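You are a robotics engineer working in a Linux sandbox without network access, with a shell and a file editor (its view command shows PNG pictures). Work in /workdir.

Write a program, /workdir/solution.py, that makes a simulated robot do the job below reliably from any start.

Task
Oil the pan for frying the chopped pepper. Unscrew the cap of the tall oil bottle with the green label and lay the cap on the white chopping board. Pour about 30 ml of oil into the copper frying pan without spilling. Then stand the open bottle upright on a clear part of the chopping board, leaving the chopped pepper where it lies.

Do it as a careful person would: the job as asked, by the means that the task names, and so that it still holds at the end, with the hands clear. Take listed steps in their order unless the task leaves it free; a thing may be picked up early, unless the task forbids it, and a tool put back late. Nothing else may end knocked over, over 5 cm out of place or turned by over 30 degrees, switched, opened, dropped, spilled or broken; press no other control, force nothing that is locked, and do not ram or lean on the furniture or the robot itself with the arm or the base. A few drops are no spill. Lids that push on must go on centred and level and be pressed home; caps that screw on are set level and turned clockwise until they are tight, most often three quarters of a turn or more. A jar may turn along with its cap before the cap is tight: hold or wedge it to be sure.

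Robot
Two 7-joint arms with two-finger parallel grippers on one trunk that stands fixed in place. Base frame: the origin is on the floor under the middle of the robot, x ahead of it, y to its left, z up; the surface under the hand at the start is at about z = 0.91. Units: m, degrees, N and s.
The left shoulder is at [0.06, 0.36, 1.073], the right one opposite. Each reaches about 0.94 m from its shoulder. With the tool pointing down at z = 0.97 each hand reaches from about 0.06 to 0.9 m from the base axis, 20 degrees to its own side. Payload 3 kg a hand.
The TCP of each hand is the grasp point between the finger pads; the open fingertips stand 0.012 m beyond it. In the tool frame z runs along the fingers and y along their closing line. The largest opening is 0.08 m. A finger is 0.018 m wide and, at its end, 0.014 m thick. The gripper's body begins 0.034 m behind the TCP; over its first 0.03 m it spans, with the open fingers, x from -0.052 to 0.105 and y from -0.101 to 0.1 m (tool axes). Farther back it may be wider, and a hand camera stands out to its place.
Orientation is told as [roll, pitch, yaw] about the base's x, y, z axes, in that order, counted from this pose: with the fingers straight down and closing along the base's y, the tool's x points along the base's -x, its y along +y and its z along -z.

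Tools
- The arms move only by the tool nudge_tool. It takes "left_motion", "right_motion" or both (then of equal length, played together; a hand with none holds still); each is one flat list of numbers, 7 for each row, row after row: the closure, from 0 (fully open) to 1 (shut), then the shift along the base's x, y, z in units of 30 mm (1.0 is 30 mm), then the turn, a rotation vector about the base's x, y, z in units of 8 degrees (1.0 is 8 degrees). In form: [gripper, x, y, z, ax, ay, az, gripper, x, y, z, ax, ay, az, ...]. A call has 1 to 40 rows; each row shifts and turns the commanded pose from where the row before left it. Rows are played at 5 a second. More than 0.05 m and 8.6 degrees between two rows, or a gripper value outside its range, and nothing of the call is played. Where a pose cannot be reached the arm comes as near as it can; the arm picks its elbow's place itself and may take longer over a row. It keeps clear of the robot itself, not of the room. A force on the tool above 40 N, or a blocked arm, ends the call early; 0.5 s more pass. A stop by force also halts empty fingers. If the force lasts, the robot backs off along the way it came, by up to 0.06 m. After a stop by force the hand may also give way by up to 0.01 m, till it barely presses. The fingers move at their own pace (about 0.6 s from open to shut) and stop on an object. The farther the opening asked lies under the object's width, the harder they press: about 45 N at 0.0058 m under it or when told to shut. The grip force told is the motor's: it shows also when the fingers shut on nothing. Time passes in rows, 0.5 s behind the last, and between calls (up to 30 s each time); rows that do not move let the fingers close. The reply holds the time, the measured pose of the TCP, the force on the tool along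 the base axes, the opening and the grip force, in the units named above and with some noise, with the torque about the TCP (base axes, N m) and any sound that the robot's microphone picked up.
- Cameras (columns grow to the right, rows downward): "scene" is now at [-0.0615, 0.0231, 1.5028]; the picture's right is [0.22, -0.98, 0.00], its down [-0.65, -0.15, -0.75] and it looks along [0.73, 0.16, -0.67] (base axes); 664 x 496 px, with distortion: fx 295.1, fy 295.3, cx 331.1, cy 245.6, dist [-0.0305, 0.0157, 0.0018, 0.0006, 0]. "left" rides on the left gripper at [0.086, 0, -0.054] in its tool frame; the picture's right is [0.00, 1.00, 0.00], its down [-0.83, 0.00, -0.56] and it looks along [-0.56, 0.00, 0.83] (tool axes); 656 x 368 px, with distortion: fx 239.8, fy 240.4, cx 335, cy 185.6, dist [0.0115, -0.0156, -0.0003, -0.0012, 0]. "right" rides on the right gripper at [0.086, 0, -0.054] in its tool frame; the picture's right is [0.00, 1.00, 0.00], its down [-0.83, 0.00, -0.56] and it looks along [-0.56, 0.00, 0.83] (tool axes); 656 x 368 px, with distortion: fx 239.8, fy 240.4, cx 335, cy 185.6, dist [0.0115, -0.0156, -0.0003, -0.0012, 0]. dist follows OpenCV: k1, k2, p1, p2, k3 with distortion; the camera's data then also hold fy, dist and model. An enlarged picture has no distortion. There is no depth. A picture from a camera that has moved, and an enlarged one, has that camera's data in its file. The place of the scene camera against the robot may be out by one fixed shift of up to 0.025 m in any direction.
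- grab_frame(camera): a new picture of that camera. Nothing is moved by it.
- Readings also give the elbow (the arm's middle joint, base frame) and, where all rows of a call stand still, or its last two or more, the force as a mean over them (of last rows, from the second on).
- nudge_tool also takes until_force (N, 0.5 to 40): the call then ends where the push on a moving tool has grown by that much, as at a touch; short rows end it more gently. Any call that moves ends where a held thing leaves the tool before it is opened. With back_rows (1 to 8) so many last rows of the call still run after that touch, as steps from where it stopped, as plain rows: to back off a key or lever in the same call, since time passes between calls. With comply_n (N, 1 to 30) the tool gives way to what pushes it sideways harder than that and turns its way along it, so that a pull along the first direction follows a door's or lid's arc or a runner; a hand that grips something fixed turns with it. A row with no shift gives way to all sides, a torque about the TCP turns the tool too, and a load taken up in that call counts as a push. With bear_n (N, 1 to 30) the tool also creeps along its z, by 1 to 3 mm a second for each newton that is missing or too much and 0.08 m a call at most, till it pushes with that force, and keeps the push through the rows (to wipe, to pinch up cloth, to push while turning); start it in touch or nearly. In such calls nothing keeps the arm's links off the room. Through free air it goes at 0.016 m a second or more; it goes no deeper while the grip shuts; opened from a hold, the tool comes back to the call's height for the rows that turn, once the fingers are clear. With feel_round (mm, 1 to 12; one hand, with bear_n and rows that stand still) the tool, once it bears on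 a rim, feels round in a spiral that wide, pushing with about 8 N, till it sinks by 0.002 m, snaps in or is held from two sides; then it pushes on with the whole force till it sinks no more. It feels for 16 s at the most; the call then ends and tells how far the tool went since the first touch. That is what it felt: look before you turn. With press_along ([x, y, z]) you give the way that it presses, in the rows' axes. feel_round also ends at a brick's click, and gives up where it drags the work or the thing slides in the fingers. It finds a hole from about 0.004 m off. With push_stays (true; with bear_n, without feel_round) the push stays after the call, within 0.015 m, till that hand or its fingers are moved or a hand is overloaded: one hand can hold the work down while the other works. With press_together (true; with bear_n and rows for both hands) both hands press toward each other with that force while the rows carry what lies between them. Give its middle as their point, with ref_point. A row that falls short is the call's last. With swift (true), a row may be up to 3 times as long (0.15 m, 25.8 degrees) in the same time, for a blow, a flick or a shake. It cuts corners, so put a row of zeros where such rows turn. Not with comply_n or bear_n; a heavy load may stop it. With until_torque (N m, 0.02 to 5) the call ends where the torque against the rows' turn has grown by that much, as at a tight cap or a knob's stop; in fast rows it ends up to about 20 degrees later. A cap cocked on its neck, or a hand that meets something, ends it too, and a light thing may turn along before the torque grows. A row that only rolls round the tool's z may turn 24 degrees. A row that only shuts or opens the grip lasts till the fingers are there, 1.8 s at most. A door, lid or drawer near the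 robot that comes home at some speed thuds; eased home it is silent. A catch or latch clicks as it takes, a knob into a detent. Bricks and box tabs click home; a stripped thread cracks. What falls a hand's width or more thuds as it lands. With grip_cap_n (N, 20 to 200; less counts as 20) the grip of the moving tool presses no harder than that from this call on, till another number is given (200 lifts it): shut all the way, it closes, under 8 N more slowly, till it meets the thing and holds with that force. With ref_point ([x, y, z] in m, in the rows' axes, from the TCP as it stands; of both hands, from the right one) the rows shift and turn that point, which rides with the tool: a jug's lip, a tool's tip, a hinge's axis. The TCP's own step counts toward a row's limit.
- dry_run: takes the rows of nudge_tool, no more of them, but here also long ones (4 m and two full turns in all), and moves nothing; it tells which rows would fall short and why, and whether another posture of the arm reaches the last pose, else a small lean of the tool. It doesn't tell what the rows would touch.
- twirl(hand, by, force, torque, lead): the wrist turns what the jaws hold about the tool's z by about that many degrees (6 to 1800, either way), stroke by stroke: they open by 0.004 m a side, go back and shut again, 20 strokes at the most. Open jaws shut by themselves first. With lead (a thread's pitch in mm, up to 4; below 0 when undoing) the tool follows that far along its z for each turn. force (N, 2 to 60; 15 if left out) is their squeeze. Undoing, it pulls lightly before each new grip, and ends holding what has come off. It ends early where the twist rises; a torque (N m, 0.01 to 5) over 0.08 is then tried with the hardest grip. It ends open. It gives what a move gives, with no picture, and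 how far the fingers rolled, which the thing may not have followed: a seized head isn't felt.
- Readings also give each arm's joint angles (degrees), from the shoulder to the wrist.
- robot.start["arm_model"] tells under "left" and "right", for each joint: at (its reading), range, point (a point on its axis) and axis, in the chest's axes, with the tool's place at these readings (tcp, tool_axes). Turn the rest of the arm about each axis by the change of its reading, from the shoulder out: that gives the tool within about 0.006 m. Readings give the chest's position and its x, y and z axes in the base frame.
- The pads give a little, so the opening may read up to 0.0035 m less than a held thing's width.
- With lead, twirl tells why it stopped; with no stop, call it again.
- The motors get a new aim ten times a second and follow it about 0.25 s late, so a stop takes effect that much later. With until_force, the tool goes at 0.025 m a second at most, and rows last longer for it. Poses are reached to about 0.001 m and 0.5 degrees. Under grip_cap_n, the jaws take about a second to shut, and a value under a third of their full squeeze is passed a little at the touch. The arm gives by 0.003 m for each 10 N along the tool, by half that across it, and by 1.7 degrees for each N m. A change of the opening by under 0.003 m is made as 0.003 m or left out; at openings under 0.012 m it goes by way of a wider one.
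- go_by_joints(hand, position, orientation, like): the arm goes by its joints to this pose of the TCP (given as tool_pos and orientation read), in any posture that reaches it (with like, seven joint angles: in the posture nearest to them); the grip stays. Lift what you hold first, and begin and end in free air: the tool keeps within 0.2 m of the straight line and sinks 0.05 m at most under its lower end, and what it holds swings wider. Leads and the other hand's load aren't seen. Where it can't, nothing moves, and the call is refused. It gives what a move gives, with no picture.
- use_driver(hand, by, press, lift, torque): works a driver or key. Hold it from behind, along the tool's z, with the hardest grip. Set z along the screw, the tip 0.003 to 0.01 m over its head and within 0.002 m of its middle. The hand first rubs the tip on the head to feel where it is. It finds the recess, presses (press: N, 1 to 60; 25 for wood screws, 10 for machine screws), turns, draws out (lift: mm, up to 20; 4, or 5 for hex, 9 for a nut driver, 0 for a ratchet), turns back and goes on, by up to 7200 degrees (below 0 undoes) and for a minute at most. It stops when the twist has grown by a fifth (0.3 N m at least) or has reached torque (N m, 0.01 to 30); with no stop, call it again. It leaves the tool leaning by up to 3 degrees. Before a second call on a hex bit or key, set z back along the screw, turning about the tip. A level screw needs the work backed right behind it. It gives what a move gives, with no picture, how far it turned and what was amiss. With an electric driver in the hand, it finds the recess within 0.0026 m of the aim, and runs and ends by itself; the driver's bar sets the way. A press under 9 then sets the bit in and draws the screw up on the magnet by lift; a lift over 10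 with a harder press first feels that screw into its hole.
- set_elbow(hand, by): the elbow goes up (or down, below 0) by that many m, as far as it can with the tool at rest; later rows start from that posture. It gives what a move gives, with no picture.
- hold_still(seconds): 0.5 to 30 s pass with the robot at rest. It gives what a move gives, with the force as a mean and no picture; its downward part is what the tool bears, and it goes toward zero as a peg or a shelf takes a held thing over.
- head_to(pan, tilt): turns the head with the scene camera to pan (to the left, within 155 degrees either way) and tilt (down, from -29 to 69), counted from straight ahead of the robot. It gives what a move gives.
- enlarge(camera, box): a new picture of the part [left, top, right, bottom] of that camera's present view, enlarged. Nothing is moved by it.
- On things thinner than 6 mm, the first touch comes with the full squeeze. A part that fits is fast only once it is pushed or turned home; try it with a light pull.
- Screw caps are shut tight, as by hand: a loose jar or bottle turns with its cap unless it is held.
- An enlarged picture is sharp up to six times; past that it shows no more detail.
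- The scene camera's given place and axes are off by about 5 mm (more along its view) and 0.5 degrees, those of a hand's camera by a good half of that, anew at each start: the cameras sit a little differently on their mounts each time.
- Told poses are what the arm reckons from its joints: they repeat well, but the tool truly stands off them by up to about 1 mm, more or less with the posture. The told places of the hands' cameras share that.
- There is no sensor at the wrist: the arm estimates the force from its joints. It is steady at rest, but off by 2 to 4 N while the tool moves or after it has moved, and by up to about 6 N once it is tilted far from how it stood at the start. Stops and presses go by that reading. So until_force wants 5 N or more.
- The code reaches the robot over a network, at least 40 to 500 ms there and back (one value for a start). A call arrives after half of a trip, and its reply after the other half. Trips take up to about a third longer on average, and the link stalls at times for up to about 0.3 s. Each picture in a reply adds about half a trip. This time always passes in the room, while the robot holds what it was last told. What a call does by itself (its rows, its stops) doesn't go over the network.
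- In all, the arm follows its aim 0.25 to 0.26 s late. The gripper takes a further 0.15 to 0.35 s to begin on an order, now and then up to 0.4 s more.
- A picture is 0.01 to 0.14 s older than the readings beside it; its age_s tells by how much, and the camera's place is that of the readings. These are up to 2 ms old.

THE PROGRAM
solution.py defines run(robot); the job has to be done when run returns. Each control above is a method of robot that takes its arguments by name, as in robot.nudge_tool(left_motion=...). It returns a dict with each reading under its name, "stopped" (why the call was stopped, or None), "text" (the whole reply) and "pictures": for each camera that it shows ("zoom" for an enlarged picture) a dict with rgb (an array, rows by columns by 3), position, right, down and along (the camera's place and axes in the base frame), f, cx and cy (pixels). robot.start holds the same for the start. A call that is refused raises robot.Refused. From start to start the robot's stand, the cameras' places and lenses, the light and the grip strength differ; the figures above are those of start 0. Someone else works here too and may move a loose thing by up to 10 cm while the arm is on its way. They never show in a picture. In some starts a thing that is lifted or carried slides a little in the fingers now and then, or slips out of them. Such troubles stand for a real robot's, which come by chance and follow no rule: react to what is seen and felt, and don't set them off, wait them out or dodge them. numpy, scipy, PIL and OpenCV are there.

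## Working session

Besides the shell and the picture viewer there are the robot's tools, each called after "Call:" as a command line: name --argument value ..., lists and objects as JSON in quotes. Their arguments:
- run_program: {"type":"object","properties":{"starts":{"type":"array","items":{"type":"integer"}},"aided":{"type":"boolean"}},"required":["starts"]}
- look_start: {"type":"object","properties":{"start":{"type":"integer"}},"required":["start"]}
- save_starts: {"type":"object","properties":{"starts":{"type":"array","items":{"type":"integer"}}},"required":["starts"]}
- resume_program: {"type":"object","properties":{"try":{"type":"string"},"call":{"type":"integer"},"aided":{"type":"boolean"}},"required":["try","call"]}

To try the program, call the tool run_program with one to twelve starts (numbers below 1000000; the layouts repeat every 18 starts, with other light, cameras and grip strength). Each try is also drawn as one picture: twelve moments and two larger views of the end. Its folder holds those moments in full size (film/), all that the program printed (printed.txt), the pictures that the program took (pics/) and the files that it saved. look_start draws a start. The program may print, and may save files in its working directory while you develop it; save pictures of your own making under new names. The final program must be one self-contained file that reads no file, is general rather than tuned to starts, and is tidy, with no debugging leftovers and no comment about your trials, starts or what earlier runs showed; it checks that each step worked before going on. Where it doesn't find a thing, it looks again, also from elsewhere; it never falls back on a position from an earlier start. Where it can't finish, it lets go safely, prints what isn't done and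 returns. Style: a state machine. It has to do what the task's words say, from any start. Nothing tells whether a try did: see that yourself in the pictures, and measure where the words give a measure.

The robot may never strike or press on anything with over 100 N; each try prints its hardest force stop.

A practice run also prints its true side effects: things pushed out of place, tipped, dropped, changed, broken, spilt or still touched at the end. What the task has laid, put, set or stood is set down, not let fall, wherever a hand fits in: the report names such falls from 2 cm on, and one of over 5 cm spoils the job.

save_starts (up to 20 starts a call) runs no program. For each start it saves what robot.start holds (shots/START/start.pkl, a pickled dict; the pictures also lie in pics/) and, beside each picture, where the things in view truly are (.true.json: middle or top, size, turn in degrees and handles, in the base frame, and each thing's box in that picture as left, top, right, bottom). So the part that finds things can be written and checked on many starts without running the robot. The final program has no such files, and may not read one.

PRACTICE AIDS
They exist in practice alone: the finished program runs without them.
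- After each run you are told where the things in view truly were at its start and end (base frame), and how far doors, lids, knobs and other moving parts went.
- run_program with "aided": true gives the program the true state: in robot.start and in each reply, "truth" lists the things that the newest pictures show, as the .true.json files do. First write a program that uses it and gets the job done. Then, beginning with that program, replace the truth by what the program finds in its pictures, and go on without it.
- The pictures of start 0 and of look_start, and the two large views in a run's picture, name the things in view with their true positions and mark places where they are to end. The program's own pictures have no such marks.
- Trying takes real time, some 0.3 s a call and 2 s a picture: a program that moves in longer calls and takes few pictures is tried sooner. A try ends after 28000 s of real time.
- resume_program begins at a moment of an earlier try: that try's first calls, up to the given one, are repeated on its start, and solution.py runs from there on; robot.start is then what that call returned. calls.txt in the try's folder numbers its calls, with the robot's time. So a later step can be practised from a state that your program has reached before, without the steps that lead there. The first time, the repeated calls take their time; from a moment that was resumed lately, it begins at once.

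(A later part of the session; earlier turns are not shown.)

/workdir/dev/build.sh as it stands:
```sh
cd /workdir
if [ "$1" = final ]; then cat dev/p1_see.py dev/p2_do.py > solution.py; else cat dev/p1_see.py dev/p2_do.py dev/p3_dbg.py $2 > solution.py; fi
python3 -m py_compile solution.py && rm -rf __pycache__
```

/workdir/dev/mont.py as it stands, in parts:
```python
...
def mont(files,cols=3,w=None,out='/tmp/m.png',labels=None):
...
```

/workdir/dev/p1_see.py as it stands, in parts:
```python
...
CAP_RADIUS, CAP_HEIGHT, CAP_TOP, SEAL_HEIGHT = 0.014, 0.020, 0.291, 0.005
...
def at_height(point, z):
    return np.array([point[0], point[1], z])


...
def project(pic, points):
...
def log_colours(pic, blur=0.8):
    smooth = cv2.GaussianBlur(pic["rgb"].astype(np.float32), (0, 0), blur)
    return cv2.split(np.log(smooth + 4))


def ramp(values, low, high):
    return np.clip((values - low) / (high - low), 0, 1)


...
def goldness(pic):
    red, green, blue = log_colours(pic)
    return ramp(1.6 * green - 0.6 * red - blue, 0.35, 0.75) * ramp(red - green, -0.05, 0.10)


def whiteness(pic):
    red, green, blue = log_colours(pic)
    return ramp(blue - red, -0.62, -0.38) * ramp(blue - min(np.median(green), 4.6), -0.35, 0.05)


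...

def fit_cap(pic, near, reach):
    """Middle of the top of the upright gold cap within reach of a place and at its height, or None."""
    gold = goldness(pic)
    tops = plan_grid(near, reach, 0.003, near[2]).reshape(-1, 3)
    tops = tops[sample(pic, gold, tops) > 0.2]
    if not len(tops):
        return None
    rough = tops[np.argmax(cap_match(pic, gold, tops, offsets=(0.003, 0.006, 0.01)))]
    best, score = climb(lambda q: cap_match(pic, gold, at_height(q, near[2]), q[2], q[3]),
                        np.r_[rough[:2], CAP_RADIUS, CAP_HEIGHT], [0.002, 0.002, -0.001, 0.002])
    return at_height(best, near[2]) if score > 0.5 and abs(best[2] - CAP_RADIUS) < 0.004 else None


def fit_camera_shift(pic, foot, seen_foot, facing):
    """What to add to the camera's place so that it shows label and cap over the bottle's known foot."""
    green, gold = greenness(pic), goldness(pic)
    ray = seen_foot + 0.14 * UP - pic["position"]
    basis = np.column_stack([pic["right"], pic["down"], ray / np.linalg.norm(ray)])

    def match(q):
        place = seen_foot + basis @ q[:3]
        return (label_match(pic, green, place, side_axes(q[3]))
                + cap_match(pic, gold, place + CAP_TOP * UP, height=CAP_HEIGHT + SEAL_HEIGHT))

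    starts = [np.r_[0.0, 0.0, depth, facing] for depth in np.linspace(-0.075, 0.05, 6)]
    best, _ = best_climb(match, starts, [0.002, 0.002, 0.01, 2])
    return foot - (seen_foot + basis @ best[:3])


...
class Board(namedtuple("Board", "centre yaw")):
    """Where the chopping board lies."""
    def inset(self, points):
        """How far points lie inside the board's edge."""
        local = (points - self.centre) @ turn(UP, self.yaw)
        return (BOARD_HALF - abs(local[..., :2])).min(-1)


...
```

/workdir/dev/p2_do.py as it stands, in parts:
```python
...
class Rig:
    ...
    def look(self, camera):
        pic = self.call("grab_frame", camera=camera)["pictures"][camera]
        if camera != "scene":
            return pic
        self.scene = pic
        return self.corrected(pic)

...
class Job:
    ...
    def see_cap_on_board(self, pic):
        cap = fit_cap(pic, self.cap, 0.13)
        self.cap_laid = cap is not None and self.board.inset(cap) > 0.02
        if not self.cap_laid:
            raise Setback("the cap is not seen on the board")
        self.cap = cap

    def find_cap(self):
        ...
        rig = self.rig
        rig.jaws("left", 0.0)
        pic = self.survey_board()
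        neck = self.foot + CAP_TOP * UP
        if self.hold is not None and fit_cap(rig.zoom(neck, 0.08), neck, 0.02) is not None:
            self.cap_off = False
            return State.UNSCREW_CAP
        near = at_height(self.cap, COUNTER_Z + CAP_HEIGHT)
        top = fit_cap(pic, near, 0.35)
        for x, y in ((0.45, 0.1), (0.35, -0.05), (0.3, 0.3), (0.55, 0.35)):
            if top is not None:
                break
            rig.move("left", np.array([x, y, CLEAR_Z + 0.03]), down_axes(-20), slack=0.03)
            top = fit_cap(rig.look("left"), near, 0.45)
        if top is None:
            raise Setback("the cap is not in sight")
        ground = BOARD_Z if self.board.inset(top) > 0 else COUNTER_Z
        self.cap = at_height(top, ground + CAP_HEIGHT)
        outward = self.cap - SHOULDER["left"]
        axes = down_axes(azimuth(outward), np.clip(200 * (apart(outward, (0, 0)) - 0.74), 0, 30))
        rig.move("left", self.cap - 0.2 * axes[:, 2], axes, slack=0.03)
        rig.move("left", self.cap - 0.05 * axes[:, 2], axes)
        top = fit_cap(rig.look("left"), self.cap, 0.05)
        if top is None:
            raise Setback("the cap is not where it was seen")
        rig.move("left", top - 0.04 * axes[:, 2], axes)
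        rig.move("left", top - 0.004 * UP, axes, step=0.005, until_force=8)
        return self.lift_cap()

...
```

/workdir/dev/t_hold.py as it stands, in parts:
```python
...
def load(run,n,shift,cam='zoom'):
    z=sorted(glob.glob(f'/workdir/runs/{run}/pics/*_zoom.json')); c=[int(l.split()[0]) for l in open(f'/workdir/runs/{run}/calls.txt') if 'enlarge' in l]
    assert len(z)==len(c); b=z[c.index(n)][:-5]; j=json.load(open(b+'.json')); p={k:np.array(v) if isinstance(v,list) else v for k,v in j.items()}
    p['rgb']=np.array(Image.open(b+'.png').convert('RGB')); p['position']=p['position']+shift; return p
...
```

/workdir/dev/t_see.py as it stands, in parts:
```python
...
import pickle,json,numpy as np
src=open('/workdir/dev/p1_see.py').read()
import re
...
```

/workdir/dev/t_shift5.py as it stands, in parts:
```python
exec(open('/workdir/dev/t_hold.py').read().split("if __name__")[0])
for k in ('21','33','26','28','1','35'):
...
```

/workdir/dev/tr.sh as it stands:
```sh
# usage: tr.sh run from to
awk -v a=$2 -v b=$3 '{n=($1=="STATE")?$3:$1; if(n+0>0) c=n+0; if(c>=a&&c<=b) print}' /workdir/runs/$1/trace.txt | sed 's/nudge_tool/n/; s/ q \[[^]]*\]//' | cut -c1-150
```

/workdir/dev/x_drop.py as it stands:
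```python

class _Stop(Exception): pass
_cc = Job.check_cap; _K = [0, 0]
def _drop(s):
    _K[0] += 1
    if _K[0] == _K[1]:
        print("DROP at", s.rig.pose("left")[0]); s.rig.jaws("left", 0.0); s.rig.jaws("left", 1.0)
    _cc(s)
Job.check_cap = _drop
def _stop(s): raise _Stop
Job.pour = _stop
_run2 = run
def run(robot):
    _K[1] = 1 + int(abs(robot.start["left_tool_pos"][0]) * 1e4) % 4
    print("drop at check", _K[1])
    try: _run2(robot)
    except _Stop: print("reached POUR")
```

Call:
run_program --starts '[7,10,3,5,4,8,0,1]' --aided true

```text
start 7: the program ran to its end; ended at 162 s after 67 calls; force stops 0; side effects: oil is still touched; picture: runs/041_start7/film.png
truly, at the start (base frame, m): olive oil bottle middle [0.525, -0.1, 1.054], turned -90.0 degrees; frying pan middle [0.505, 0.397, 0.953], turned -90.0 degrees; chopping board top [0.81, -0.02, 0.919], turned -88.0 degrees; lid middle [0.525, -0.1, 1.191], turned -90.0 degrees
truly, at the end (base frame, m): olive oil bottle middle [0.523, -0.101, 1.054], turned -87.0 degrees; frying pan middle [0.505, 0.397, 0.953], turned -90.0 degrees; chopping board top [0.81, -0.02, 0.919], turned -88.0 degrees; lid middle [0.726, 0.125, 0.929], turned 18.0 degrees; jalapeno piece middle [0.8, 0.022, 0.928], turned -99.0 degrees; jalapeno piece middle [0.795, 0.019, 0.922], turned -94.0 degrees; jalapeno piece middle [0.808, 0.029, 0.922], turned -90.0 degrees; jalapeno piece middle [0.822, 0.044, 0.922], turned -92.0 degrees; jalapeno piece middle [0.829, 0.047, 0.921], turned -82.0 degrees; jalapeno piece middle [0.808, 0.019, 0.927], turned -87.0 degrees; jalapeno piece middle [0.837, 0.06, 0.923], turned -90.0 degrees; jalapeno piece middle [0.8, 0.009, 0.926], turned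 -68.0 degrees; jalapeno piece middle [0.818, 0.027, 0.923], turned -90.0 degrees; jalapeno piece middle [0.824, 0.024, 0.929], turned -86.0 degrees; jalapeno piece middle [0.783, -0.004, 0.922], turned -88.0 degrees; jalapeno piece middle [0.837, 0.042, 0.924], turned -90.0 degrees
truly, parts that move: top drawer unit drawer slides from 0 (shut) to 475 (open) mm: 0 at the start, 0 to 0 on the way, 0 at the end
drop at check 1
DROP at [ 0.522 -0.101  1.239]
at call 35 UNSCREW_CAP: the cap is not in the left hand.

reached POUR

start 10: the program ran to its end; ended at 169 s after 69 calls; force stops 0; side effects: oil is still touched; picture: runs/041_start10/film.png
truly, at the start (base frame, m): olive oil bottle middle [0.525, -0.1, 1.054], turned -90.0 degrees; frying pan middle [0.505, 0.397, 0.953], turned -90.0 degrees; chopping board top [0.81, -0.02, 0.919], turned -88.0 degrees; lid middle [0.525, -0.1, 1.191], turned -90.0 degrees
truly, at the end (base frame, m): olive oil bottle middle [0.523, -0.101, 1.054], turned -87.0 degrees; frying pan middle [0.505, 0.397, 0.953], turned -90.0 degrees; chopping board top [0.81, -0.02, 0.919], turned -88.0 degrees; lid middle [0.727, 0.128, 0.929], turned 56.0 degrees; jalapeno piece middle [0.8, 0.022, 0.928], turned -99.0 degrees; jalapeno piece middle [0.808, 0.029, 0.922], turned -89.0 degrees; jalapeno piece middle [0.822, 0.043, 0.922], turned -92.0 degrees; jalapeno piece middle [0.795, 0.019, 0.922], turned -94.0 degrees; jalapeno piece middle [0.828, 0.047, 0.921], turned -82.0 degrees; jalapeno piece middle [0.837, 0.06, 0.923], turned -90.0 degrees; jalapeno piece middle [0.808, 0.019, 0.927], turned -87.0 degrees; jalapeno piece middle [0.799, 0.009, 0.926], turned -68.0 degrees; jalapeno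 piece middle [0.818, 0.027, 0.923], turned -90.0 degrees; jalapeno piece middle [0.824, 0.024, 0.929], turned -86.0 degrees; jalapeno piece middle [0.837, 0.041, 0.924], turned -90.0 degrees; jalapeno piece middle [0.783, -0.004, 0.922], turned -88.0 degrees
truly, parts that move: top drawer unit drawer slides from 0 (shut) to 475 (open) mm: 0 at the start, 0 to 0 on the way, 0 at the end
drop at check 1
DROP at [ 0.523 -0.102  1.241]
at call 37 UNSCREW_CAP: the cap is not in the left hand.

reached POUR

start 3: the program ran to its end; ended at 248 s after 158 calls; force stops 0; side effects: none; picture: runs/041_start3/film.png
truly, at the start (base frame, m): olive oil bottle middle [0.525, -0.15, 1.054], turned -90.0 degrees; frying pan middle [0.505, 0.347, 0.953], turned -90.0 degrees; chopping board top [0.81, -0.07, 0.919], turned -88.0 degrees; lid middle [0.525, -0.15, 1.191], turned -90.0 degrees
truly, at the end (base frame, m): olive oil bottle middle [0.492, -0.125, 1.054], turned -89.0 degrees; frying pan middle [0.505, 0.347, 0.953], turned -90.0 degrees; chopping board top [0.81, -0.07, 0.919], turned -88.0 degrees
truly, parts that move: top drawer unit drawer slides from 0 (shut) to 475 (open) mm: 0 at the start, 0 to 0 on the way, 0 at the end; second drawer unit drawer slides from 0 (shut) to 475 (open) mm: 0 at the start, 0 to 0 on the way, 0 at the end
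drop at check 2
DROP at [0.633 0.077 1.271]
SOUND 49 lay_cap heard: thud
at call 50 LAY_CAP: the cap is not in the left hand.
at call 64 FIND_CAP: the cap is not in sight.
at call 78 FIND_CAP: the cap is not in sight.
at call 92 FIND_CAP: the cap is not in sight.
at call 106 FIND_CAP: the cap is not in sight.
at call 120 FIND_CAP: the cap is not in sight.
at call 134 FIND_CAP: the cap is not in sight.
at call 148 FIND_CAP: the cap is not in sight.
Not done: laying the cap on the board; pouring 30 ml (about 0 ml are in the pan); standing the bottle on the board.

start 5: the program ran to its end; ended at 238 s after 130 calls; force stops 0; side effects: oil is still touched; picture: runs/041_start5/film.png
truly, at the start (base frame, m): olive oil bottle middle [0.575, -0.15, 1.054], turned -90.0 degrees; frying pan middle [0.555, 0.347, 0.953], turned -90.0 degrees; chopping board top [0.86, -0.07, 0.919], turned -88.0 degrees; lid middle [0.575, -0.15, 1.191], turned -90.0 degrees
truly, at the end (base frame, m): olive oil bottle middle [0.525, -0.091, 1.055], turned -90.0 degrees; frying pan middle [0.555, 0.347, 0.953], turned -90.0 degrees; chopping board top [0.86, -0.07, 0.919], turned -88.0 degrees; lid middle [0.77, 0.073, 0.929], turned -99.0 degrees; jalapeno piece middle [0.819, -0.023, 0.92], turned -91.0 degrees; jalapeno piece middle [0.85, -0.028, 0.928], turned -99.0 degrees; jalapeno piece middle [0.845, -0.031, 0.922], turned -94.0 degrees; jalapeno piece middle [0.858, -0.021, 0.922], turned -89.0 degrees; jalapeno piece middle [0.872, -0.007, 0.922], turned -92.0 degrees; jalapeno piece middle [0.852, -0.03, 0.922], turned -89.0 degrees; pepper seed middle [0.834, -0.042, 0.919], turned 20.0 degrees; jalapeno piece middle [0.858, -0.031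, 0.927], turned -87.0 degrees; jalapeno piece middle [0.878, -0.003, 0.921], turned -82.0 degrees; jalapeno piece middle [0.887, 0.01, 0.923], turned -90.0 degrees; jalapeno piece middle [0.849, -0.041, 0.926], turned -68.0 degrees; jalapeno piece middle [0.868, -0.023, 0.923], turned -90.0 degrees
truly, parts that move: top drawer unit drawer slides from 0 (shut) to 475 (open) mm: 0 at the start, 0 to 0 on the way, 0 at the end
drop at check 2
at call 28 UNSCREW_CAP: the bottle is not seen well seated in the fingers.
DROP at [0.673 0.072 1.271]
SOUND 72 lay_cap heard: thud
at call 73 LAY_CAP: the cap is not in the left hand.
at call 96 LAY_CAP: the left hand was stopped: stopped in row 5 (left hand): the held thing left the tool; the commanded pose is now the measured one.

reached POUR

start 4: the program ran to its end; ended at 163 s after 70 calls; force stops 0; side effects: oil is still touched; picture: runs/041_start4/film.png
truly, at the start (base frame, m): olive oil bottle middle [0.525, -0.1, 1.054], turned -90.0 degrees; frying pan middle [0.505, 0.397, 0.953], turned -90.0 degrees; chopping board top [0.81, -0.02, 0.919], turned -88.0 degrees; lid middle [0.525, -0.1, 1.191], turned -90.0 degrees
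truly, at the end (base frame, m): olive oil bottle middle [0.523, -0.1, 1.054], turned -90.0 degrees; frying pan middle [0.505, 0.397, 0.953], turned -90.0 degrees; chopping board top [0.81, -0.02, 0.919], turned -88.0 degrees; lid middle [0.725, 0.122, 0.929], turned -122.0 degrees; jalapeno piece middle [0.8, 0.022, 0.928], turned -99.0 degrees; jalapeno piece middle [0.795, 0.019, 0.922], turned -94.0 degrees; jalapeno piece middle [0.808, 0.029, 0.922], turned -89.0 degrees; jalapeno piece middle [0.822, 0.043, 0.922], turned -92.0 degrees; jalapeno piece middle [0.808, 0.019, 0.927], turned -87.0 degrees; jalapeno piece middle [0.828, 0.047, 0.921], turned -82.0 degrees; jalapeno piece middle [0.837, 0.06, 0.923], turned -90.0 degrees; jalapeno piece middle [0.799, 0.009, 0.926], turned -68.0 degrees; jalapeno piece middle [0.818, 0.027, 0.923], turned -90.0 degrees; jalapeno piece middle [0.824, 0.024, 0.929], turned -86.0 degrees; jalapeno piece middle [0.783, -0.004, 0.922], turned -88.0 degrees; jalapeno piece middle [0.837, 0.041, 0.924], turned -90.0 degrees
truly, parts that move: top drawer unit drawer slides from 0 (shut) to 475 (open) mm: 0 at the start, 0 to 0 on the way, 0 at the end
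drop at check 3
DROP at [0.683 0.137 1.135]
SOUND 39 lay_cap heard: thud
at call 40 LAY_CAP: the cap is not in the left hand.

reached POUR

start 8: the program ran to its end; ended at 172 s after 83 calls; force stops 0; side effects: oil is still touched; picture: runs/041_start8/film.png
truly, at the start (base frame, m): olive oil bottle middle [0.575, -0.15, 1.054], turned -90.0 degrees; frying pan middle [0.555, 0.347, 0.953], turned -90.0 degrees; chopping board top [0.86, -0.07, 0.919], turned -88.0 degrees; lid middle [0.575, -0.15, 1.191], turned -90.0 degrees
truly, at the end (base frame, m): olive oil bottle middle [0.523, -0.095, 1.055], turned -90.0 degrees; frying pan middle [0.555, 0.347, 0.953], turned -90.0 degrees; chopping board top [0.86, -0.07, 0.919], turned -88.0 degrees; lid middle [0.773, 0.072, 0.929], turned -122.0 degrees; jalapeno piece middle [0.82, -0.015, 0.92], turned -90.0 degrees; jalapeno piece middle [0.85, -0.028, 0.928], turned -99.0 degrees; jalapeno piece middle [0.845, -0.031, 0.922], turned -94.0 degrees; jalapeno piece middle [0.858, -0.021, 0.922], turned -89.0 degrees; jalapeno piece middle [0.872, -0.006, 0.922], turned -92.0 degrees; jalapeno piece middle [0.852, -0.03, 0.922], turned -89.0 degrees; pepper seed middle [0.834, -0.042, 0.919], turned 20.0 degrees; jalapeno piece middle [0.858, -0.031, 0.927], turned -87.0 degrees; jalapeno piece middle [0.878, -0.003, 0.921], turned -82.0 degrees; jalapeno piece middle [0.887, 0.01, 0.923], turned -90.0 degrees; jalapeno piece middle [0.849, -0.041, 0.926], turned -68.0 degrees; jalapeno piece middle [0.868, -0.023, 0.923], turned -90.0 degrees
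truly, parts that move: top drawer unit drawer slides from 0 (shut) to 475 (open) mm: 0 at the start, 0 to 0 on the way, 0 at the end; second drawer unit drawer slides from 0 (shut) to 475 (open) mm: 0 at the start, 0 to 0 on the way, 0 at the end
drop at check 3
DROP at [0.734 0.089 1.137]
SOUND 52 lay_cap heard: thud
at call 53 LAY_CAP: the cap is not in the left hand.

reached POUR

start 0: the program ran to its end; ended at 166 s after 82 calls; force stops 0; side effects: oil is still touched; picture: runs/041_start0/film.png
truly, at the start (base frame, m): olive oil bottle middle [0.525, -0.15, 1.054], turned -90.0 degrees; frying pan middle [0.505, 0.347, 0.953], turned -90.0 degrees; chopping board top [0.81, -0.07, 0.919], turned -88.0 degrees; lid middle [0.525, -0.15, 1.191], turned -90.0 degrees
truly, at the end (base frame, m): olive oil bottle middle [0.494, -0.125, 1.055], turned -89.0 degrees; frying pan middle [0.505, 0.347, 0.953], turned -90.0 degrees; chopping board top [0.81, -0.07, 0.919], turned -88.0 degrees; lid middle [0.725, 0.072, 0.929], turned -121.0 degrees; jalapeno piece middle [0.8, -0.028, 0.928], turned -99.0 degrees; jalapeno piece middle [0.795, -0.031, 0.922], turned -94.0 degrees; jalapeno piece middle [0.808, -0.021, 0.922], turned -89.0 degrees; jalapeno piece middle [0.822, -0.007, 0.922], turned -92.0 degrees; jalapeno piece middle [0.802, -0.03, 0.922], turned -89.0 degrees; pepper seed middle [0.784, -0.042, 0.919], turned 20.0 degrees; jalapeno piece middle [0.828, -0.003, 0.921], turned -82.0 degrees; jalapeno piece middle [0.808, -0.031, 0.927], turned -87.0 degrees; jalapeno piece middle [0.837, 0.01, 0.923], turned -90.0 degrees; jalapeno piece middle [0.799, -0.041, 0.926], turned -68.0 degrees; jalapeno piece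 middle [0.818, -0.023, 0.923], turned -90.0 degrees; jalapeno piece middle [0.824, -0.026, 0.929], turned -86.0 degrees
truly, parts that move: top drawer unit drawer slides from 0 (shut) to 475 (open) mm: 0 at the start, 0 to 0 on the way, 0 at the end; second drawer unit drawer slides from 0 (shut) to 475 (open) mm: 0 at the start, 0 to 0 on the way, 0 at the end
drop at check 4
DROP at [0.704 0.08  1.018]
at call 52 LAY_CAP: the cap is not in the left hand.

reached POUR

start 1: the program ran to its end; ended at 160 s after 77 calls; force stops 0; side effects: oil is still touched; picture: runs/041_start1/film.png
truly, at the start (base frame, m): olive oil bottle middle [0.525, -0.1, 1.054], turned -90.0 degrees; frying pan middle [0.505, 0.397, 0.953], turned -90.0 degrees; chopping board top [0.81, -0.02, 0.919], turned -88.0 degrees; lid middle [0.525, -0.1, 1.191], turned -90.0 degrees
truly, at the end (base frame, m): olive oil bottle middle [0.523, -0.1, 1.054], turned -90.0 degrees; frying pan middle [0.505, 0.397, 0.953], turned -90.0 degrees; chopping board top [0.81, -0.02, 0.919], turned -88.0 degrees; lid middle [0.717, 0.126, 0.929], turned -120.0 degrees; jalapeno piece middle [0.8, 0.022, 0.928], turned -99.0 degrees; jalapeno piece middle [0.795, 0.019, 0.922], turned -94.0 degrees; jalapeno piece middle [0.808, 0.029, 0.922], turned -89.0 degrees; jalapeno piece middle [0.822, 0.043, 0.922], turned -92.0 degrees; jalapeno piece middle [0.828, 0.047, 0.921], turned -82.0 degrees; jalapeno piece middle [0.808, 0.019, 0.927], turned -86.0 degrees; jalapeno piece middle [0.837, 0.06, 0.923], turned -90.0 degrees; jalapeno piece middle [0.799, 0.009, 0.926], turned -68.0 degrees; jalapeno piece middle [0.818, 0.027, 0.923], turned -90.0 degrees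; jalapeno piece middle [0.824, 0.024, 0.929], turned -86.0 degrees; jalapeno piece middle [0.783, -0.004, 0.922], turned -88.0 degrees; jalapeno piece middle [0.837, 0.041, 0.924], turned -90.0 degrees
truly, parts that move: top drawer unit drawer slides from 0 (shut) to 475 (open) mm: 0 at the start, 0 to 0 on the way, 0 at the end
drop at check 4
DROP at [0.71  0.128 1.017]
at call 43 LAY_CAP: the cap is not in the left hand.

reached POUR
```

View /workdir/runs/041_start3/film.png

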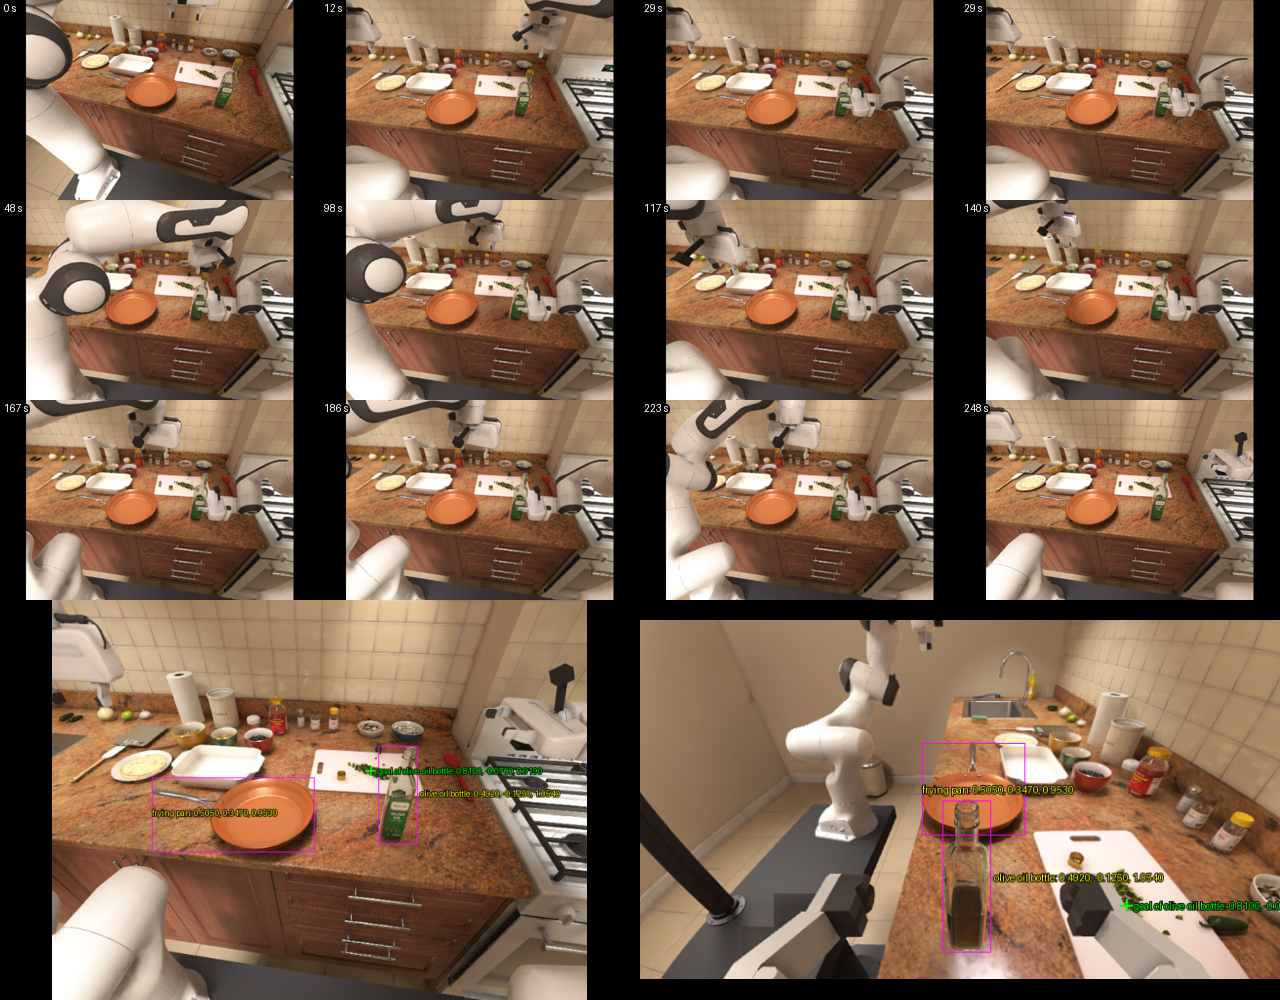

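```bash
cd /workdir; sh dev/tr.sh 041_start3 46 66; ls runs/041_start3/pics | sed -n 20,40p | tr '\n' ' '; cat dev/mont.py
```

```text
    46 fit_board -> ([ 0.814 -0.044  0.919], 1.983) s0.42
47 n 95.1 l [0.6329, 0.0766, 1.2712] [0.1, -9.9, -24.7] F [-1.0, 0.8, -1.7] w 0.032 
    48 fit_board -> ([ 0.805 -0.048  0.919], 2.226) s0.78
49 n 97.5 l [0.6333, 0.0764, 1.271] [0.1, -9.9, -24.6] F [-0.6, 0.8, -1.6] w 0.08 
SOUND heard: thud
50 n 102.5 l [0.6331, 0.0763, 1.2712] [0.1, -9.8, -24.6] F [-1.5, 0.2, -0.5] w 0.0 
SETBACK the cap is not in the left hand
STATE recover 50
51 hold_still 104.2 r [0.4923, -0.1294, 1.0266] [51.5, 89.7, -37.3] F [0.8, -1.6, -2.7] w 0.0614 
    52 fit_hold -> (0.119, 0.005, -0.952) s0.78
STATE find_cap 52
53 n 106.5 l [0.6334, 0.0762, 1.2711] [0.1, -9.8, -24.6] F [-1.2, 0.0, -0.4] w 0.08 
54 n 107.3 l [0.6251, 0.0729, 1.2704] [-0.3, -10.1, -25.0] F [-0.5, 0.6, -0.6] w 0.08 
    55 fit_board -> ([ 0.805 -0.048  0.919], 2.253) s0.78
    56 fit_cap -> None s0.78
    56 fit_cap -> None s0.38
57 n 110.3 l [0.4502, 0.0997, 1.2995] [0.2, -0.2, -20.2] F [-0.2, 0.2, 0.2] w 0.08 
    58 fit_cap -> None s0.29
59 n 113.0 l [0.3501, -0.0499, 1.3] [0.1, 0.3, -20.0] F [-0.3, 1.3, 0.2] w 0.08 
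    60 fit_cap -> None s0.33
61 n 116.6 l [0.2998, 0.3008, 1.2997] [-0.4, 0.0, -20.2] F [0.0, -0.3, -1.1] w 0.08 
    62 fit_cap -> None s0.64
63 n 119.6 l [0.5499, 0.3495, 1.3] [0.3, -0.2, -19.8] F [-1.4, -0.6, -1.0] w 0.08 
    64 fit_cap -> None s0.30
SETBACK the cap is not in sight
STATE recover 64
65 hold_still 121.4 r [0.4923, -0.1294, 1.0266] [51.3, 89.7, -37.5] F [2.3, -0.5, -6.0] w 0.0614 
    66 fit_hold -> (0.119, 0.005, -0.928) s0.77
STATE find_cap 66
013_zoom.png 016_zoom.json 016_zoom.png 018_zoom.json 018_zoom.png 020_zoom.json 020_zoom.png 021_zoom.json 021_zoom.png 025_zoom.json 025_zoom.png 028_zoom.json 028_zoom.png 029_scene.json 029_scene.png 030_scene.json 030_scene.png 031_zoom.json 031_zoom.png 033_zoom.json 033_zoom.png import sys, numpy as np
from PIL import Image, ImageDraw
def mont(files,cols=3,w=None,out='/tmp/m.png',labels=None):
    ims=[Image.open(f).convert('RGB') if isinstance(f,str) else Image.fromarray(f) for f in files]
    if w: ims=[i.resize((w,int(i.height*w/i.width)),Image.LANCZOS) for i in ims]
    W=max(i.width for i in ims); rows=[ims[i:i+cols] for i in range(0,len(ims),cols)]
    H=[max(i.height for i in r) for r in rows]
    M=Image.new('RGB',(W*min(cols,len(ims)),sum(H))); d=ImageDraw.Draw(M); k=0
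    for j,r in enumerate(rows):
        for i,im in enumerate(r):
            M.paste(im,(W*i,sum(H[:j])))
            lab=labels[k] if labels else (files[k].split('/')[-1] if isinstance(files[k],str) else str(k))
            d.text((W*i+3,sum(H[:j])+2),lab,fill=(0,255,255)); k+=1
    M.save(out)
if __name__=='__main__':
    mont(sys.argv[3:],int(sys.argv[1]),int(sys.argv[2]))
```

```bash
cd /workdir; cat > /tmp/v.py <<'EOF'
import sys; sys.path.insert(0,'/workdir/dev')
import pickle, numpy as np
from mont import mont
exec(open('/workdir/dev/p1_see.py').read())
L=pickle.load(open('/workdir/runs/041_start3/log.pkl','rb'))
ims=[];lab=[]
for n,st,name,a,r in L:
    if name=='fit_cap' and n in (56,58,62) and a[2]>0.1:
        p=a[0]; ims+= [p['rgb'], np.repeat((goldness(p)*255).astype(np.uint8)[...,None],3,2)]; lab+=[str(n),'gold']
mont(ims,2,None,labels=lab)
EOF
python3 /tmp/v.py
```

```text
(no output)
```

View /tmp/m.png

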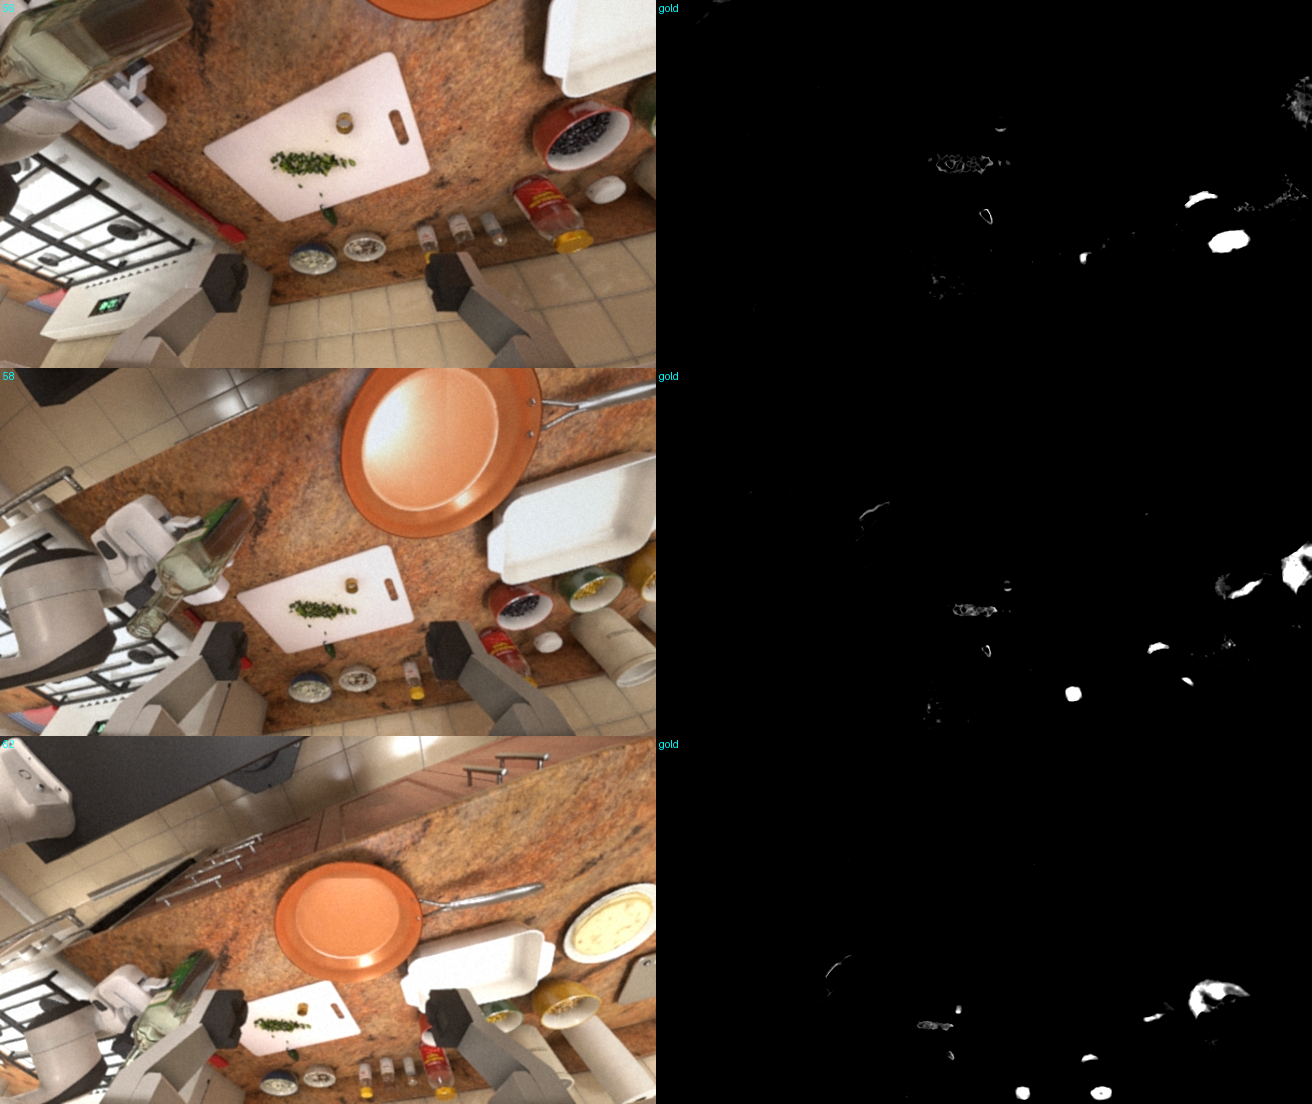

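```bash
cd /workdir; cat > /tmp/v.py <<'EOF'
import sys; sys.path.insert(0,'/workdir/dev')
import pickle, numpy as np
from mont import mont
exec(open('/workdir/dev/p1_see.py').read())
L=pickle.load(open('/workdir/runs/041_start3/log.pkl','rb'))
def brass(pic):
    red, green, blue = log_colours(pic)
    return ramp(1.6 * green - 0.6 * red - blue, 0.08, 0.3) * ramp(red - green, 0.0, 0.15)
ims=[];lab=[]
_c=climb
def climb(*a):
    r=_c(*a); print('   ',r[0].round(3),round(r[1],2)); return r
for n,st,name,a,r in L:
    if name=='fit_cap' and n in (56,58,60,62,64) and a[2]>0.1:
        p=a[0]; u,v=project(p,np.array([0.745,0.035,0.93])).astype(int)
        goldness=brass
        print(n, fit_cap(p,a[1],a[2]))
        if n in (56,58):
            ims+= [p['rgb'], np.repeat((brass(p)*255).astype(np.uint8)[...,None],3,2)]; lab+=[str(n),'brass']
mont(ims,2,None,labels=lab)
EOF
python3 /tmp/v.py
```

```text
    [0.748 0.031 0.012 0.026] 0.76
56 [0.74827937 0.03134696 0.93      ]
    [0.748 0.033 0.012 0.023] 0.77
58 [0.74770174 0.03304847 0.93      ]
    [0.748 0.036 0.012 0.022] 0.77
60 [0.74782718 0.03625142 0.93      ]
    [0.75  0.03  0.01  0.023] 0.73
62 [0.75029724 0.03032584 0.93      ]
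    [0.748 0.027 0.012 0.023] 0.78
64 [0.74832074 0.0271827  0.93      ]
```

View /tmp/m.png

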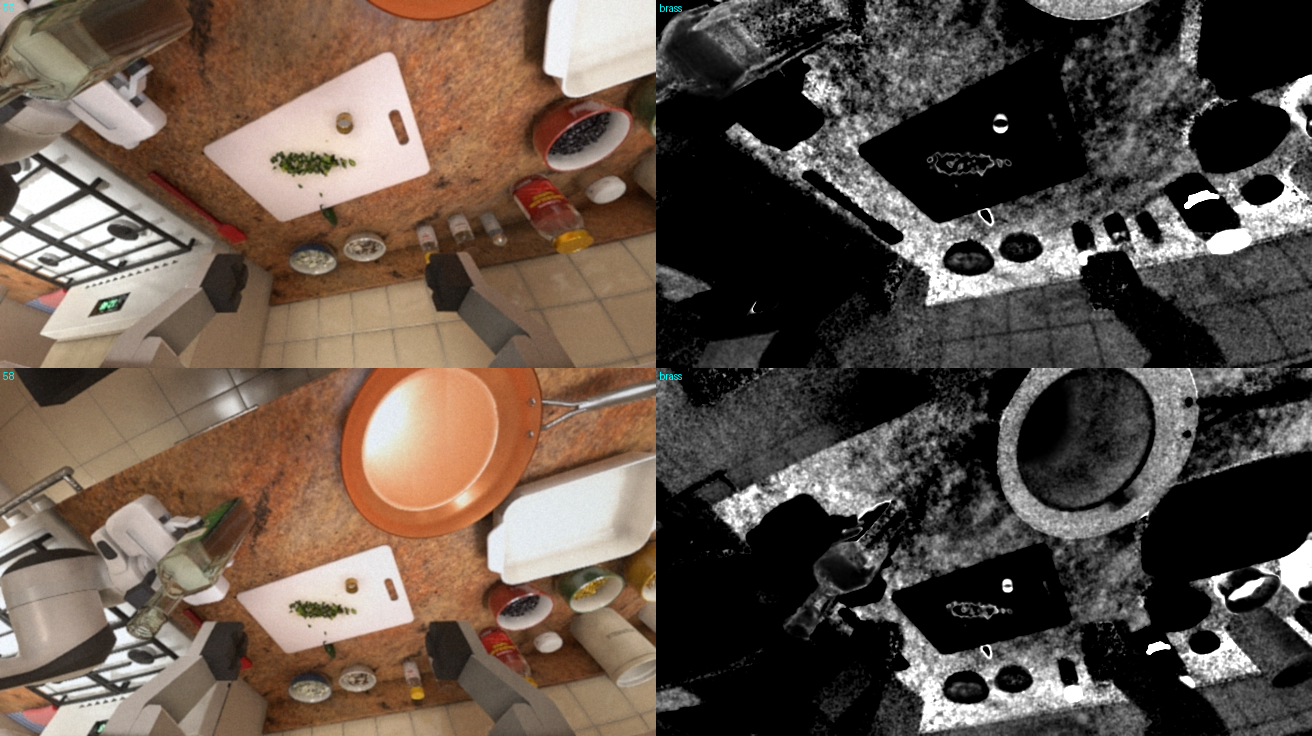

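```bash
cd /workdir; python3 - <<'EOF'
p='dev/p1_see.py'; s=open(p).read()
def rep(a,b):
    global s
    assert s.count(a)==1,(s.count(a),a)
    s=s.replace(a,b)
rep('''def whiteness(pic):''','''def brassiness(pic):
    """The duller colour of the cap's wall, which stands out only against white."""
    red, green, blue = log_colours(pic)
    return ramp(1.6 * green - 0.6 * red - blue, 0.08, 0.30) * ramp(red - green, 0.0, 0.15)


def whiteness(pic):''')
rep('''def fit_cap(pic, near, reach):
    """Middle of the top of the upright gold cap within reach of a place and at its height, or None."""
    gold = goldness(pic)
''','''def fit_cap(pic, near, reach, colour=goldness):
    """Middle of the top of the gold cap within reach of a place and at its height, or None."""
    gold = colour(pic)
''')
rep('''def fit_camera_shift(''','''def fit_loose_cap(pic, near, reach, board):
    """Like fit_cap, but on the board also a cap that has turned over."""
    top = fit_cap(pic, near, reach)
    if top is not None:
        return top
    top = fit_cap(pic, near, reach, brassiness)
    return top if top is not None and board.inset(top) > CAP_RADIUS else None


def fit_camera_shift(''')
open(p,'w').write(s)
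p='dev/p2_do.py'; s=open(p).read()
rep('''cap = fit_cap(pic, self.cap, 0.13)''','''cap = fit_loose_cap(pic, self.cap, 0.13, self.board)''')
rep('''top = fit_cap(pic, near, 0.35)''','''top = fit_loose_cap(pic, near, 0.35, self.board)''')
rep('''top = fit_cap(rig.look("left"), near, 0.45)''','''top = fit_loose_cap(rig.look("left"), near, 0.45, self.board)''')
rep('''top = fit_cap(rig.look("left"), self.cap, 0.05)''','''top = fit_loose_cap(rig.look("left"), self.cap, 0.05, self.board)''')
open(p,'w').write(s)
EOF
sed -i 's/^    _K\[1\] = .*/    _K[1] = 2/' dev/x_drop.py; sh dev/build.sh dev dev/x_drop.py
cat > /tmp/v2.py <<'EOF'
import sys, glob, pickle, numpy as np
exec(open('/workdir/dev/p1_see.py').read())
# false alarms of the dull layer: board pictures without a cap on the board, and agreement on those with one
fa=0;n=0;agree=[]
for d in sorted(glob.glob('/workdir/runs/040_*')):
    L=pickle.load(open(d+'/log.pkl','rb'))
    for k,st,name,a,r in L:
        if name=='fit_board' and r is not None and a[0]['rgb'].shape[0]==368 and st in('lay_cap','stand_bottle','check'):
            b=Board(*r); near=at_height(b.centre,0.93)
            t=fit_cap(a[0],near,0.35,brassiness); t=t if t is not None and b.inset(t)>CAP_RADIUS else None
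            if st=='lay_cap': n+=1; fa+= t is not None
            else: agree.append(t is not None)
print('no cap:',n,'false',fa,'| with cap found',sum(agree),len(agree))
EOF
python3 /tmp/v2.py
```

```text
no cap: 14 false 1 | with cap found 39 39
```

Call:
run_program --starts '[3,9,18,2]' --aided true

```text
start 3: the program crashed; ended at 354 s after 211 calls; force stops 0; side effects: none; picture: runs/042_start3/film.png
truly, at the start (base frame, m): olive oil bottle middle [0.525, -0.15, 1.054], turned -90.0 degrees; frying pan middle [0.505, 0.347, 0.953], turned -90.0 degrees; chopping board top [0.81, -0.07, 0.919], turned -88.0 degrees; lid middle [0.525, -0.15, 1.191], turned -90.0 degrees
truly, at the end (base frame, m): olive oil bottle middle [0.492, -0.125, 1.054], turned -90.0 degrees; frying pan middle [0.505, 0.347, 0.953], turned -90.0 degrees; chopping board top [0.81, -0.07, 0.919], turned -88.0 degrees
truly, parts that move: top drawer unit drawer slides from 0 (shut) to 475 (open) mm: 0 at the start, 0 to 0 on the way, 0 at the end
drop at check 2
DROP at [0.636 0.075 1.271]
SOUND 49 lay_cap heard: thud
at call 50 LAY_CAP: the cap is not in the left hand.
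at call 92 LAY_CAP: the cap is not seen on the board.
at call 107 FIND_CAP: the left hand was stopped: stopped in row 12 (left hand): the force on the tool changed by as much as was asked; the commanded pose now lies on the row's line, as far along as the tool got.
at call 122 FIND_CAP: the left hand was stopped: stopped in row 12 (left hand): the force on the tool changed by as much as was asked; the commanded pose now lies on the row's line, as far along as the tool got.
at call 137 FIND_CAP: the left hand was stopped: stopped in row 12 (left hand): the force on the tool changed by as much as was asked; the commanded pose now lies on the row's line, as far along as the tool got.
at call 152 FIND_CAP: the left hand was stopped: stopped in row 12 (left hand): the force on the tool changed by as much as was asked; the commanded pose now lies on the row's line, as far along as the tool got.
at call 167 FIND_CAP: the left hand was stopped: stopped in row 12 (left hand): the force on the tool changed by as much as was asked; the commanded pose now lies on the row's line, as far along as the tool got.
at call 184 FIND_CAP: the left hand was stopped: stopped in row 12 (left hand): the force on the tool changed by as much as was asked; the commanded pose now lies on the row's line, as far along as the tool got.
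at call 199 FIND_CAP: the left hand was stopped: stopped in row 12 (left hand): the force on the tool changed by as much as was asked; the commanded pose now lies on the row's line, as far along as the tool got.
Not done: laying the cap on the board; pouring 30 ml (about 0 ml are in the pan); standing the bottle on the board.

Traceback (most recent call last):
  File "solution.py", line 1111, in run
    try: _run2(robot)
         ~~~~~^^^^^^^
  File "solution.py", line 1095, in run
    print(" ".join(_V)); _pk.dump(_LOG, open("log.pkl", "wb"))
                         ~~~~~~~~^^^^^^^^^^^^^^^^^^^^^^^^^^^^^
_pickle.PicklingError: Can't pickle <function brassiness at 0x7fb42b31fa60>: import of module '<run_path>' failed

start 9: the program ran to its end; ended at 220 s after 132 calls; force stops 0; side effects: none; picture: runs/042_start9/film.png
truly, at the start (base frame, m): olive oil bottle middle [0.525, -0.15, 1.054], turned -90.0 degrees; frying pan middle [0.505, 0.347, 0.953], turned -90.0 degrees; chopping board top [0.81, -0.07, 0.919], turned -88.0 degrees; lid middle [0.525, -0.15, 1.191], turned -90.0 degrees
truly, at the end (base frame, m): olive oil bottle middle [0.504, -0.12, 1.054], turned -90.0 degrees; frying pan middle [0.505, 0.347, 0.953], turned -90.0 degrees; chopping board top [0.81, -0.07, 0.919], turned -88.0 degrees; lid middle [0.72, -0.358, 0.92], turned 88.0 degrees
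truly, parts that move: top drawer unit drawer slides from 0 (shut) to 475 (open) mm: 0 at the start, 0 to 0 on the way, 0 at the end; second drawer unit drawer slides from 0 (shut) to 475 (open) mm: 0 at the start, 0 to 0 on the way, 0 at the end
drop at check 2
DROP at [0.626 0.079 1.27 ]
SOUND 51 lay_cap heard: thud, thud
at call 52 LAY_CAP: the cap is not in the left hand.
at call 60 FIND_CAP: the left hand stays 0.059 m and 5 degrees from its aim.
at call 70 FIND_CAP: the left hand stays 0.058 m and 5 degrees from its aim.
at call 80 FIND_CAP: the left hand stays 0.061 m and 5 degrees from its aim.
at call 90 FIND_CAP: the left hand stays 0.059 m and 4 degrees from its aim.
at call 100 FIND_CAP: the left hand stays 0.059 m and 5 degrees from its aim.
at call 110 FIND_CAP: the left hand stays 0.059 m and 5 degrees from its aim.
at call 120 FIND_CAP: the left hand stays 0.059 m and 5 degrees from its aim.
Not done: laying the cap on the board; pouring 30 ml (about 0 ml are in the pan); standing the bottle on the board.

start 18: the program ran to its end; ended at 168 s after 80 calls; force stops 0; side effects: oil is still touched; picture: runs/042_start18/film.png
truly, at the start (base frame, m): olive oil bottle middle [0.525, -0.15, 1.054], turned -90.0 degrees; frying pan middle [0.505, 0.347, 0.953], turned -90.0 degrees; chopping board top [0.81, -0.07, 0.919], turned -88.0 degrees; lid middle [0.525, -0.15, 1.191], turned -90.0 degrees
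truly, at the end (base frame, m): olive oil bottle middle [0.494, -0.124, 1.055], turned -90.0 degrees; frying pan middle [0.505, 0.347, 0.953], turned -90.0 degrees; chopping board top [0.81, -0.07, 0.919], turned -88.0 degrees; lid middle [0.722, 0.076, 0.929], turned -124.0 degrees; jalapeno piece middle [0.8, -0.028, 0.928], turned -99.0 degrees; jalapeno piece middle [0.808, -0.021, 0.922], turned -89.0 degrees; jalapeno piece middle [0.795, -0.031, 0.922], turned -94.0 degrees; jalapeno piece middle [0.822, -0.007, 0.922], turned -92.0 degrees; jalapeno piece middle [0.802, -0.03, 0.922], turned -89.0 degrees; jalapeno piece middle [0.828, -0.003, 0.921], turned -82.0 degrees; jalapeno piece middle [0.808, -0.031, 0.927], turned -87.0 degrees; jalapeno piece middle [0.837, 0.01, 0.923], turned -90.0 degrees; jalapeno piece middle [0.799, -0.041, 0.926], turned -68.0 degrees; jalapeno piece middle [0.818, -0.023, 0.923], turned -90.0 degrees; jalapeno piece middle [0.824, -0.026, 0.929], turned -86.0 degrees; jalapeno piece middle [0.783, -0.054, 0.922], turned -88.0 degrees
truly, parts that move: top drawer unit drawer slides from 0 (shut) to 475 (open) mm: 0 at the start, 0 to 0 on the way, 0 at the end
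drop at check 2
DROP at [0.635 0.075 1.27 ]
SOUND 51 lay_cap heard: thud, thud
at call 52 LAY_CAP: the cap is not in the left hand.

reached POUR

start 2: the program crashed; ended at 315 s after 163 calls; force stops 0; side effects: none; picture: runs/042_start2/film.png
truly, at the start (base frame, m): olive oil bottle middle [0.575, -0.15, 1.054], turned -90.0 degrees; frying pan middle [0.555, 0.347, 0.953], turned -90.0 degrees; chopping board top [0.86, -0.07, 0.919], turned -88.0 degrees; lid middle [0.575, -0.15, 1.191], turned -90.0 degrees
truly, at the end (base frame, m): olive oil bottle middle [0.524, -0.095, 1.054], turned -89.0 degrees; frying pan middle [0.555, 0.347, 0.953], turned -90.0 degrees; chopping board top [0.86, -0.07, 0.919], turned -88.0 degrees
truly, parts that move: top drawer unit drawer slides from 0 (shut) to 475 (open) mm: 0 at the start, 0 to 0 on the way, 0 at the end; second drawer unit drawer slides from 0 (shut) to 475 (open) mm: 0 at the start, 0 to 0 on the way, 0 at the end
drop at check 2
DROP at [0.679 0.08  1.27 ]
SOUND 51 lay_cap heard: thud
at call 52 LAY_CAP: the cap is not in the left hand.
at call 65 FIND_CAP: the cap is not where it was seen.
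at call 81 FIND_CAP: the cap is not in sight.
at call 94 FIND_CAP: the cap is not where it was seen.
at call 110 FIND_CAP: the cap is not in sight.
at call 124 FIND_CAP: the cap is not in sight.
at call 137 FIND_CAP: the cap is not where it was seen.
at call 153 FIND_CAP: the cap is not in sight.
Not done: laying the cap on the board; pouring 30 ml (about 0 ml are in the pan); standing the bottle on the board.

Traceback (most recent call last):
  File "solution.py", line 1111, in run
    try: _run2(robot)
         ~~~~~^^^^^^^
  File "solution.py", line 1095, in run
    print(" ".join(_V)); _pk.dump(_LOG, open("log.pkl", "wb"))
                         ~~~~~~~~^^^^^^^^^^^^^^^^^^^^^^^^^^^^^
_pickle.PicklingError: Can't pickle <function brassiness at 0x7fb1e9623a60>: import of module '<run_path>' failed
```

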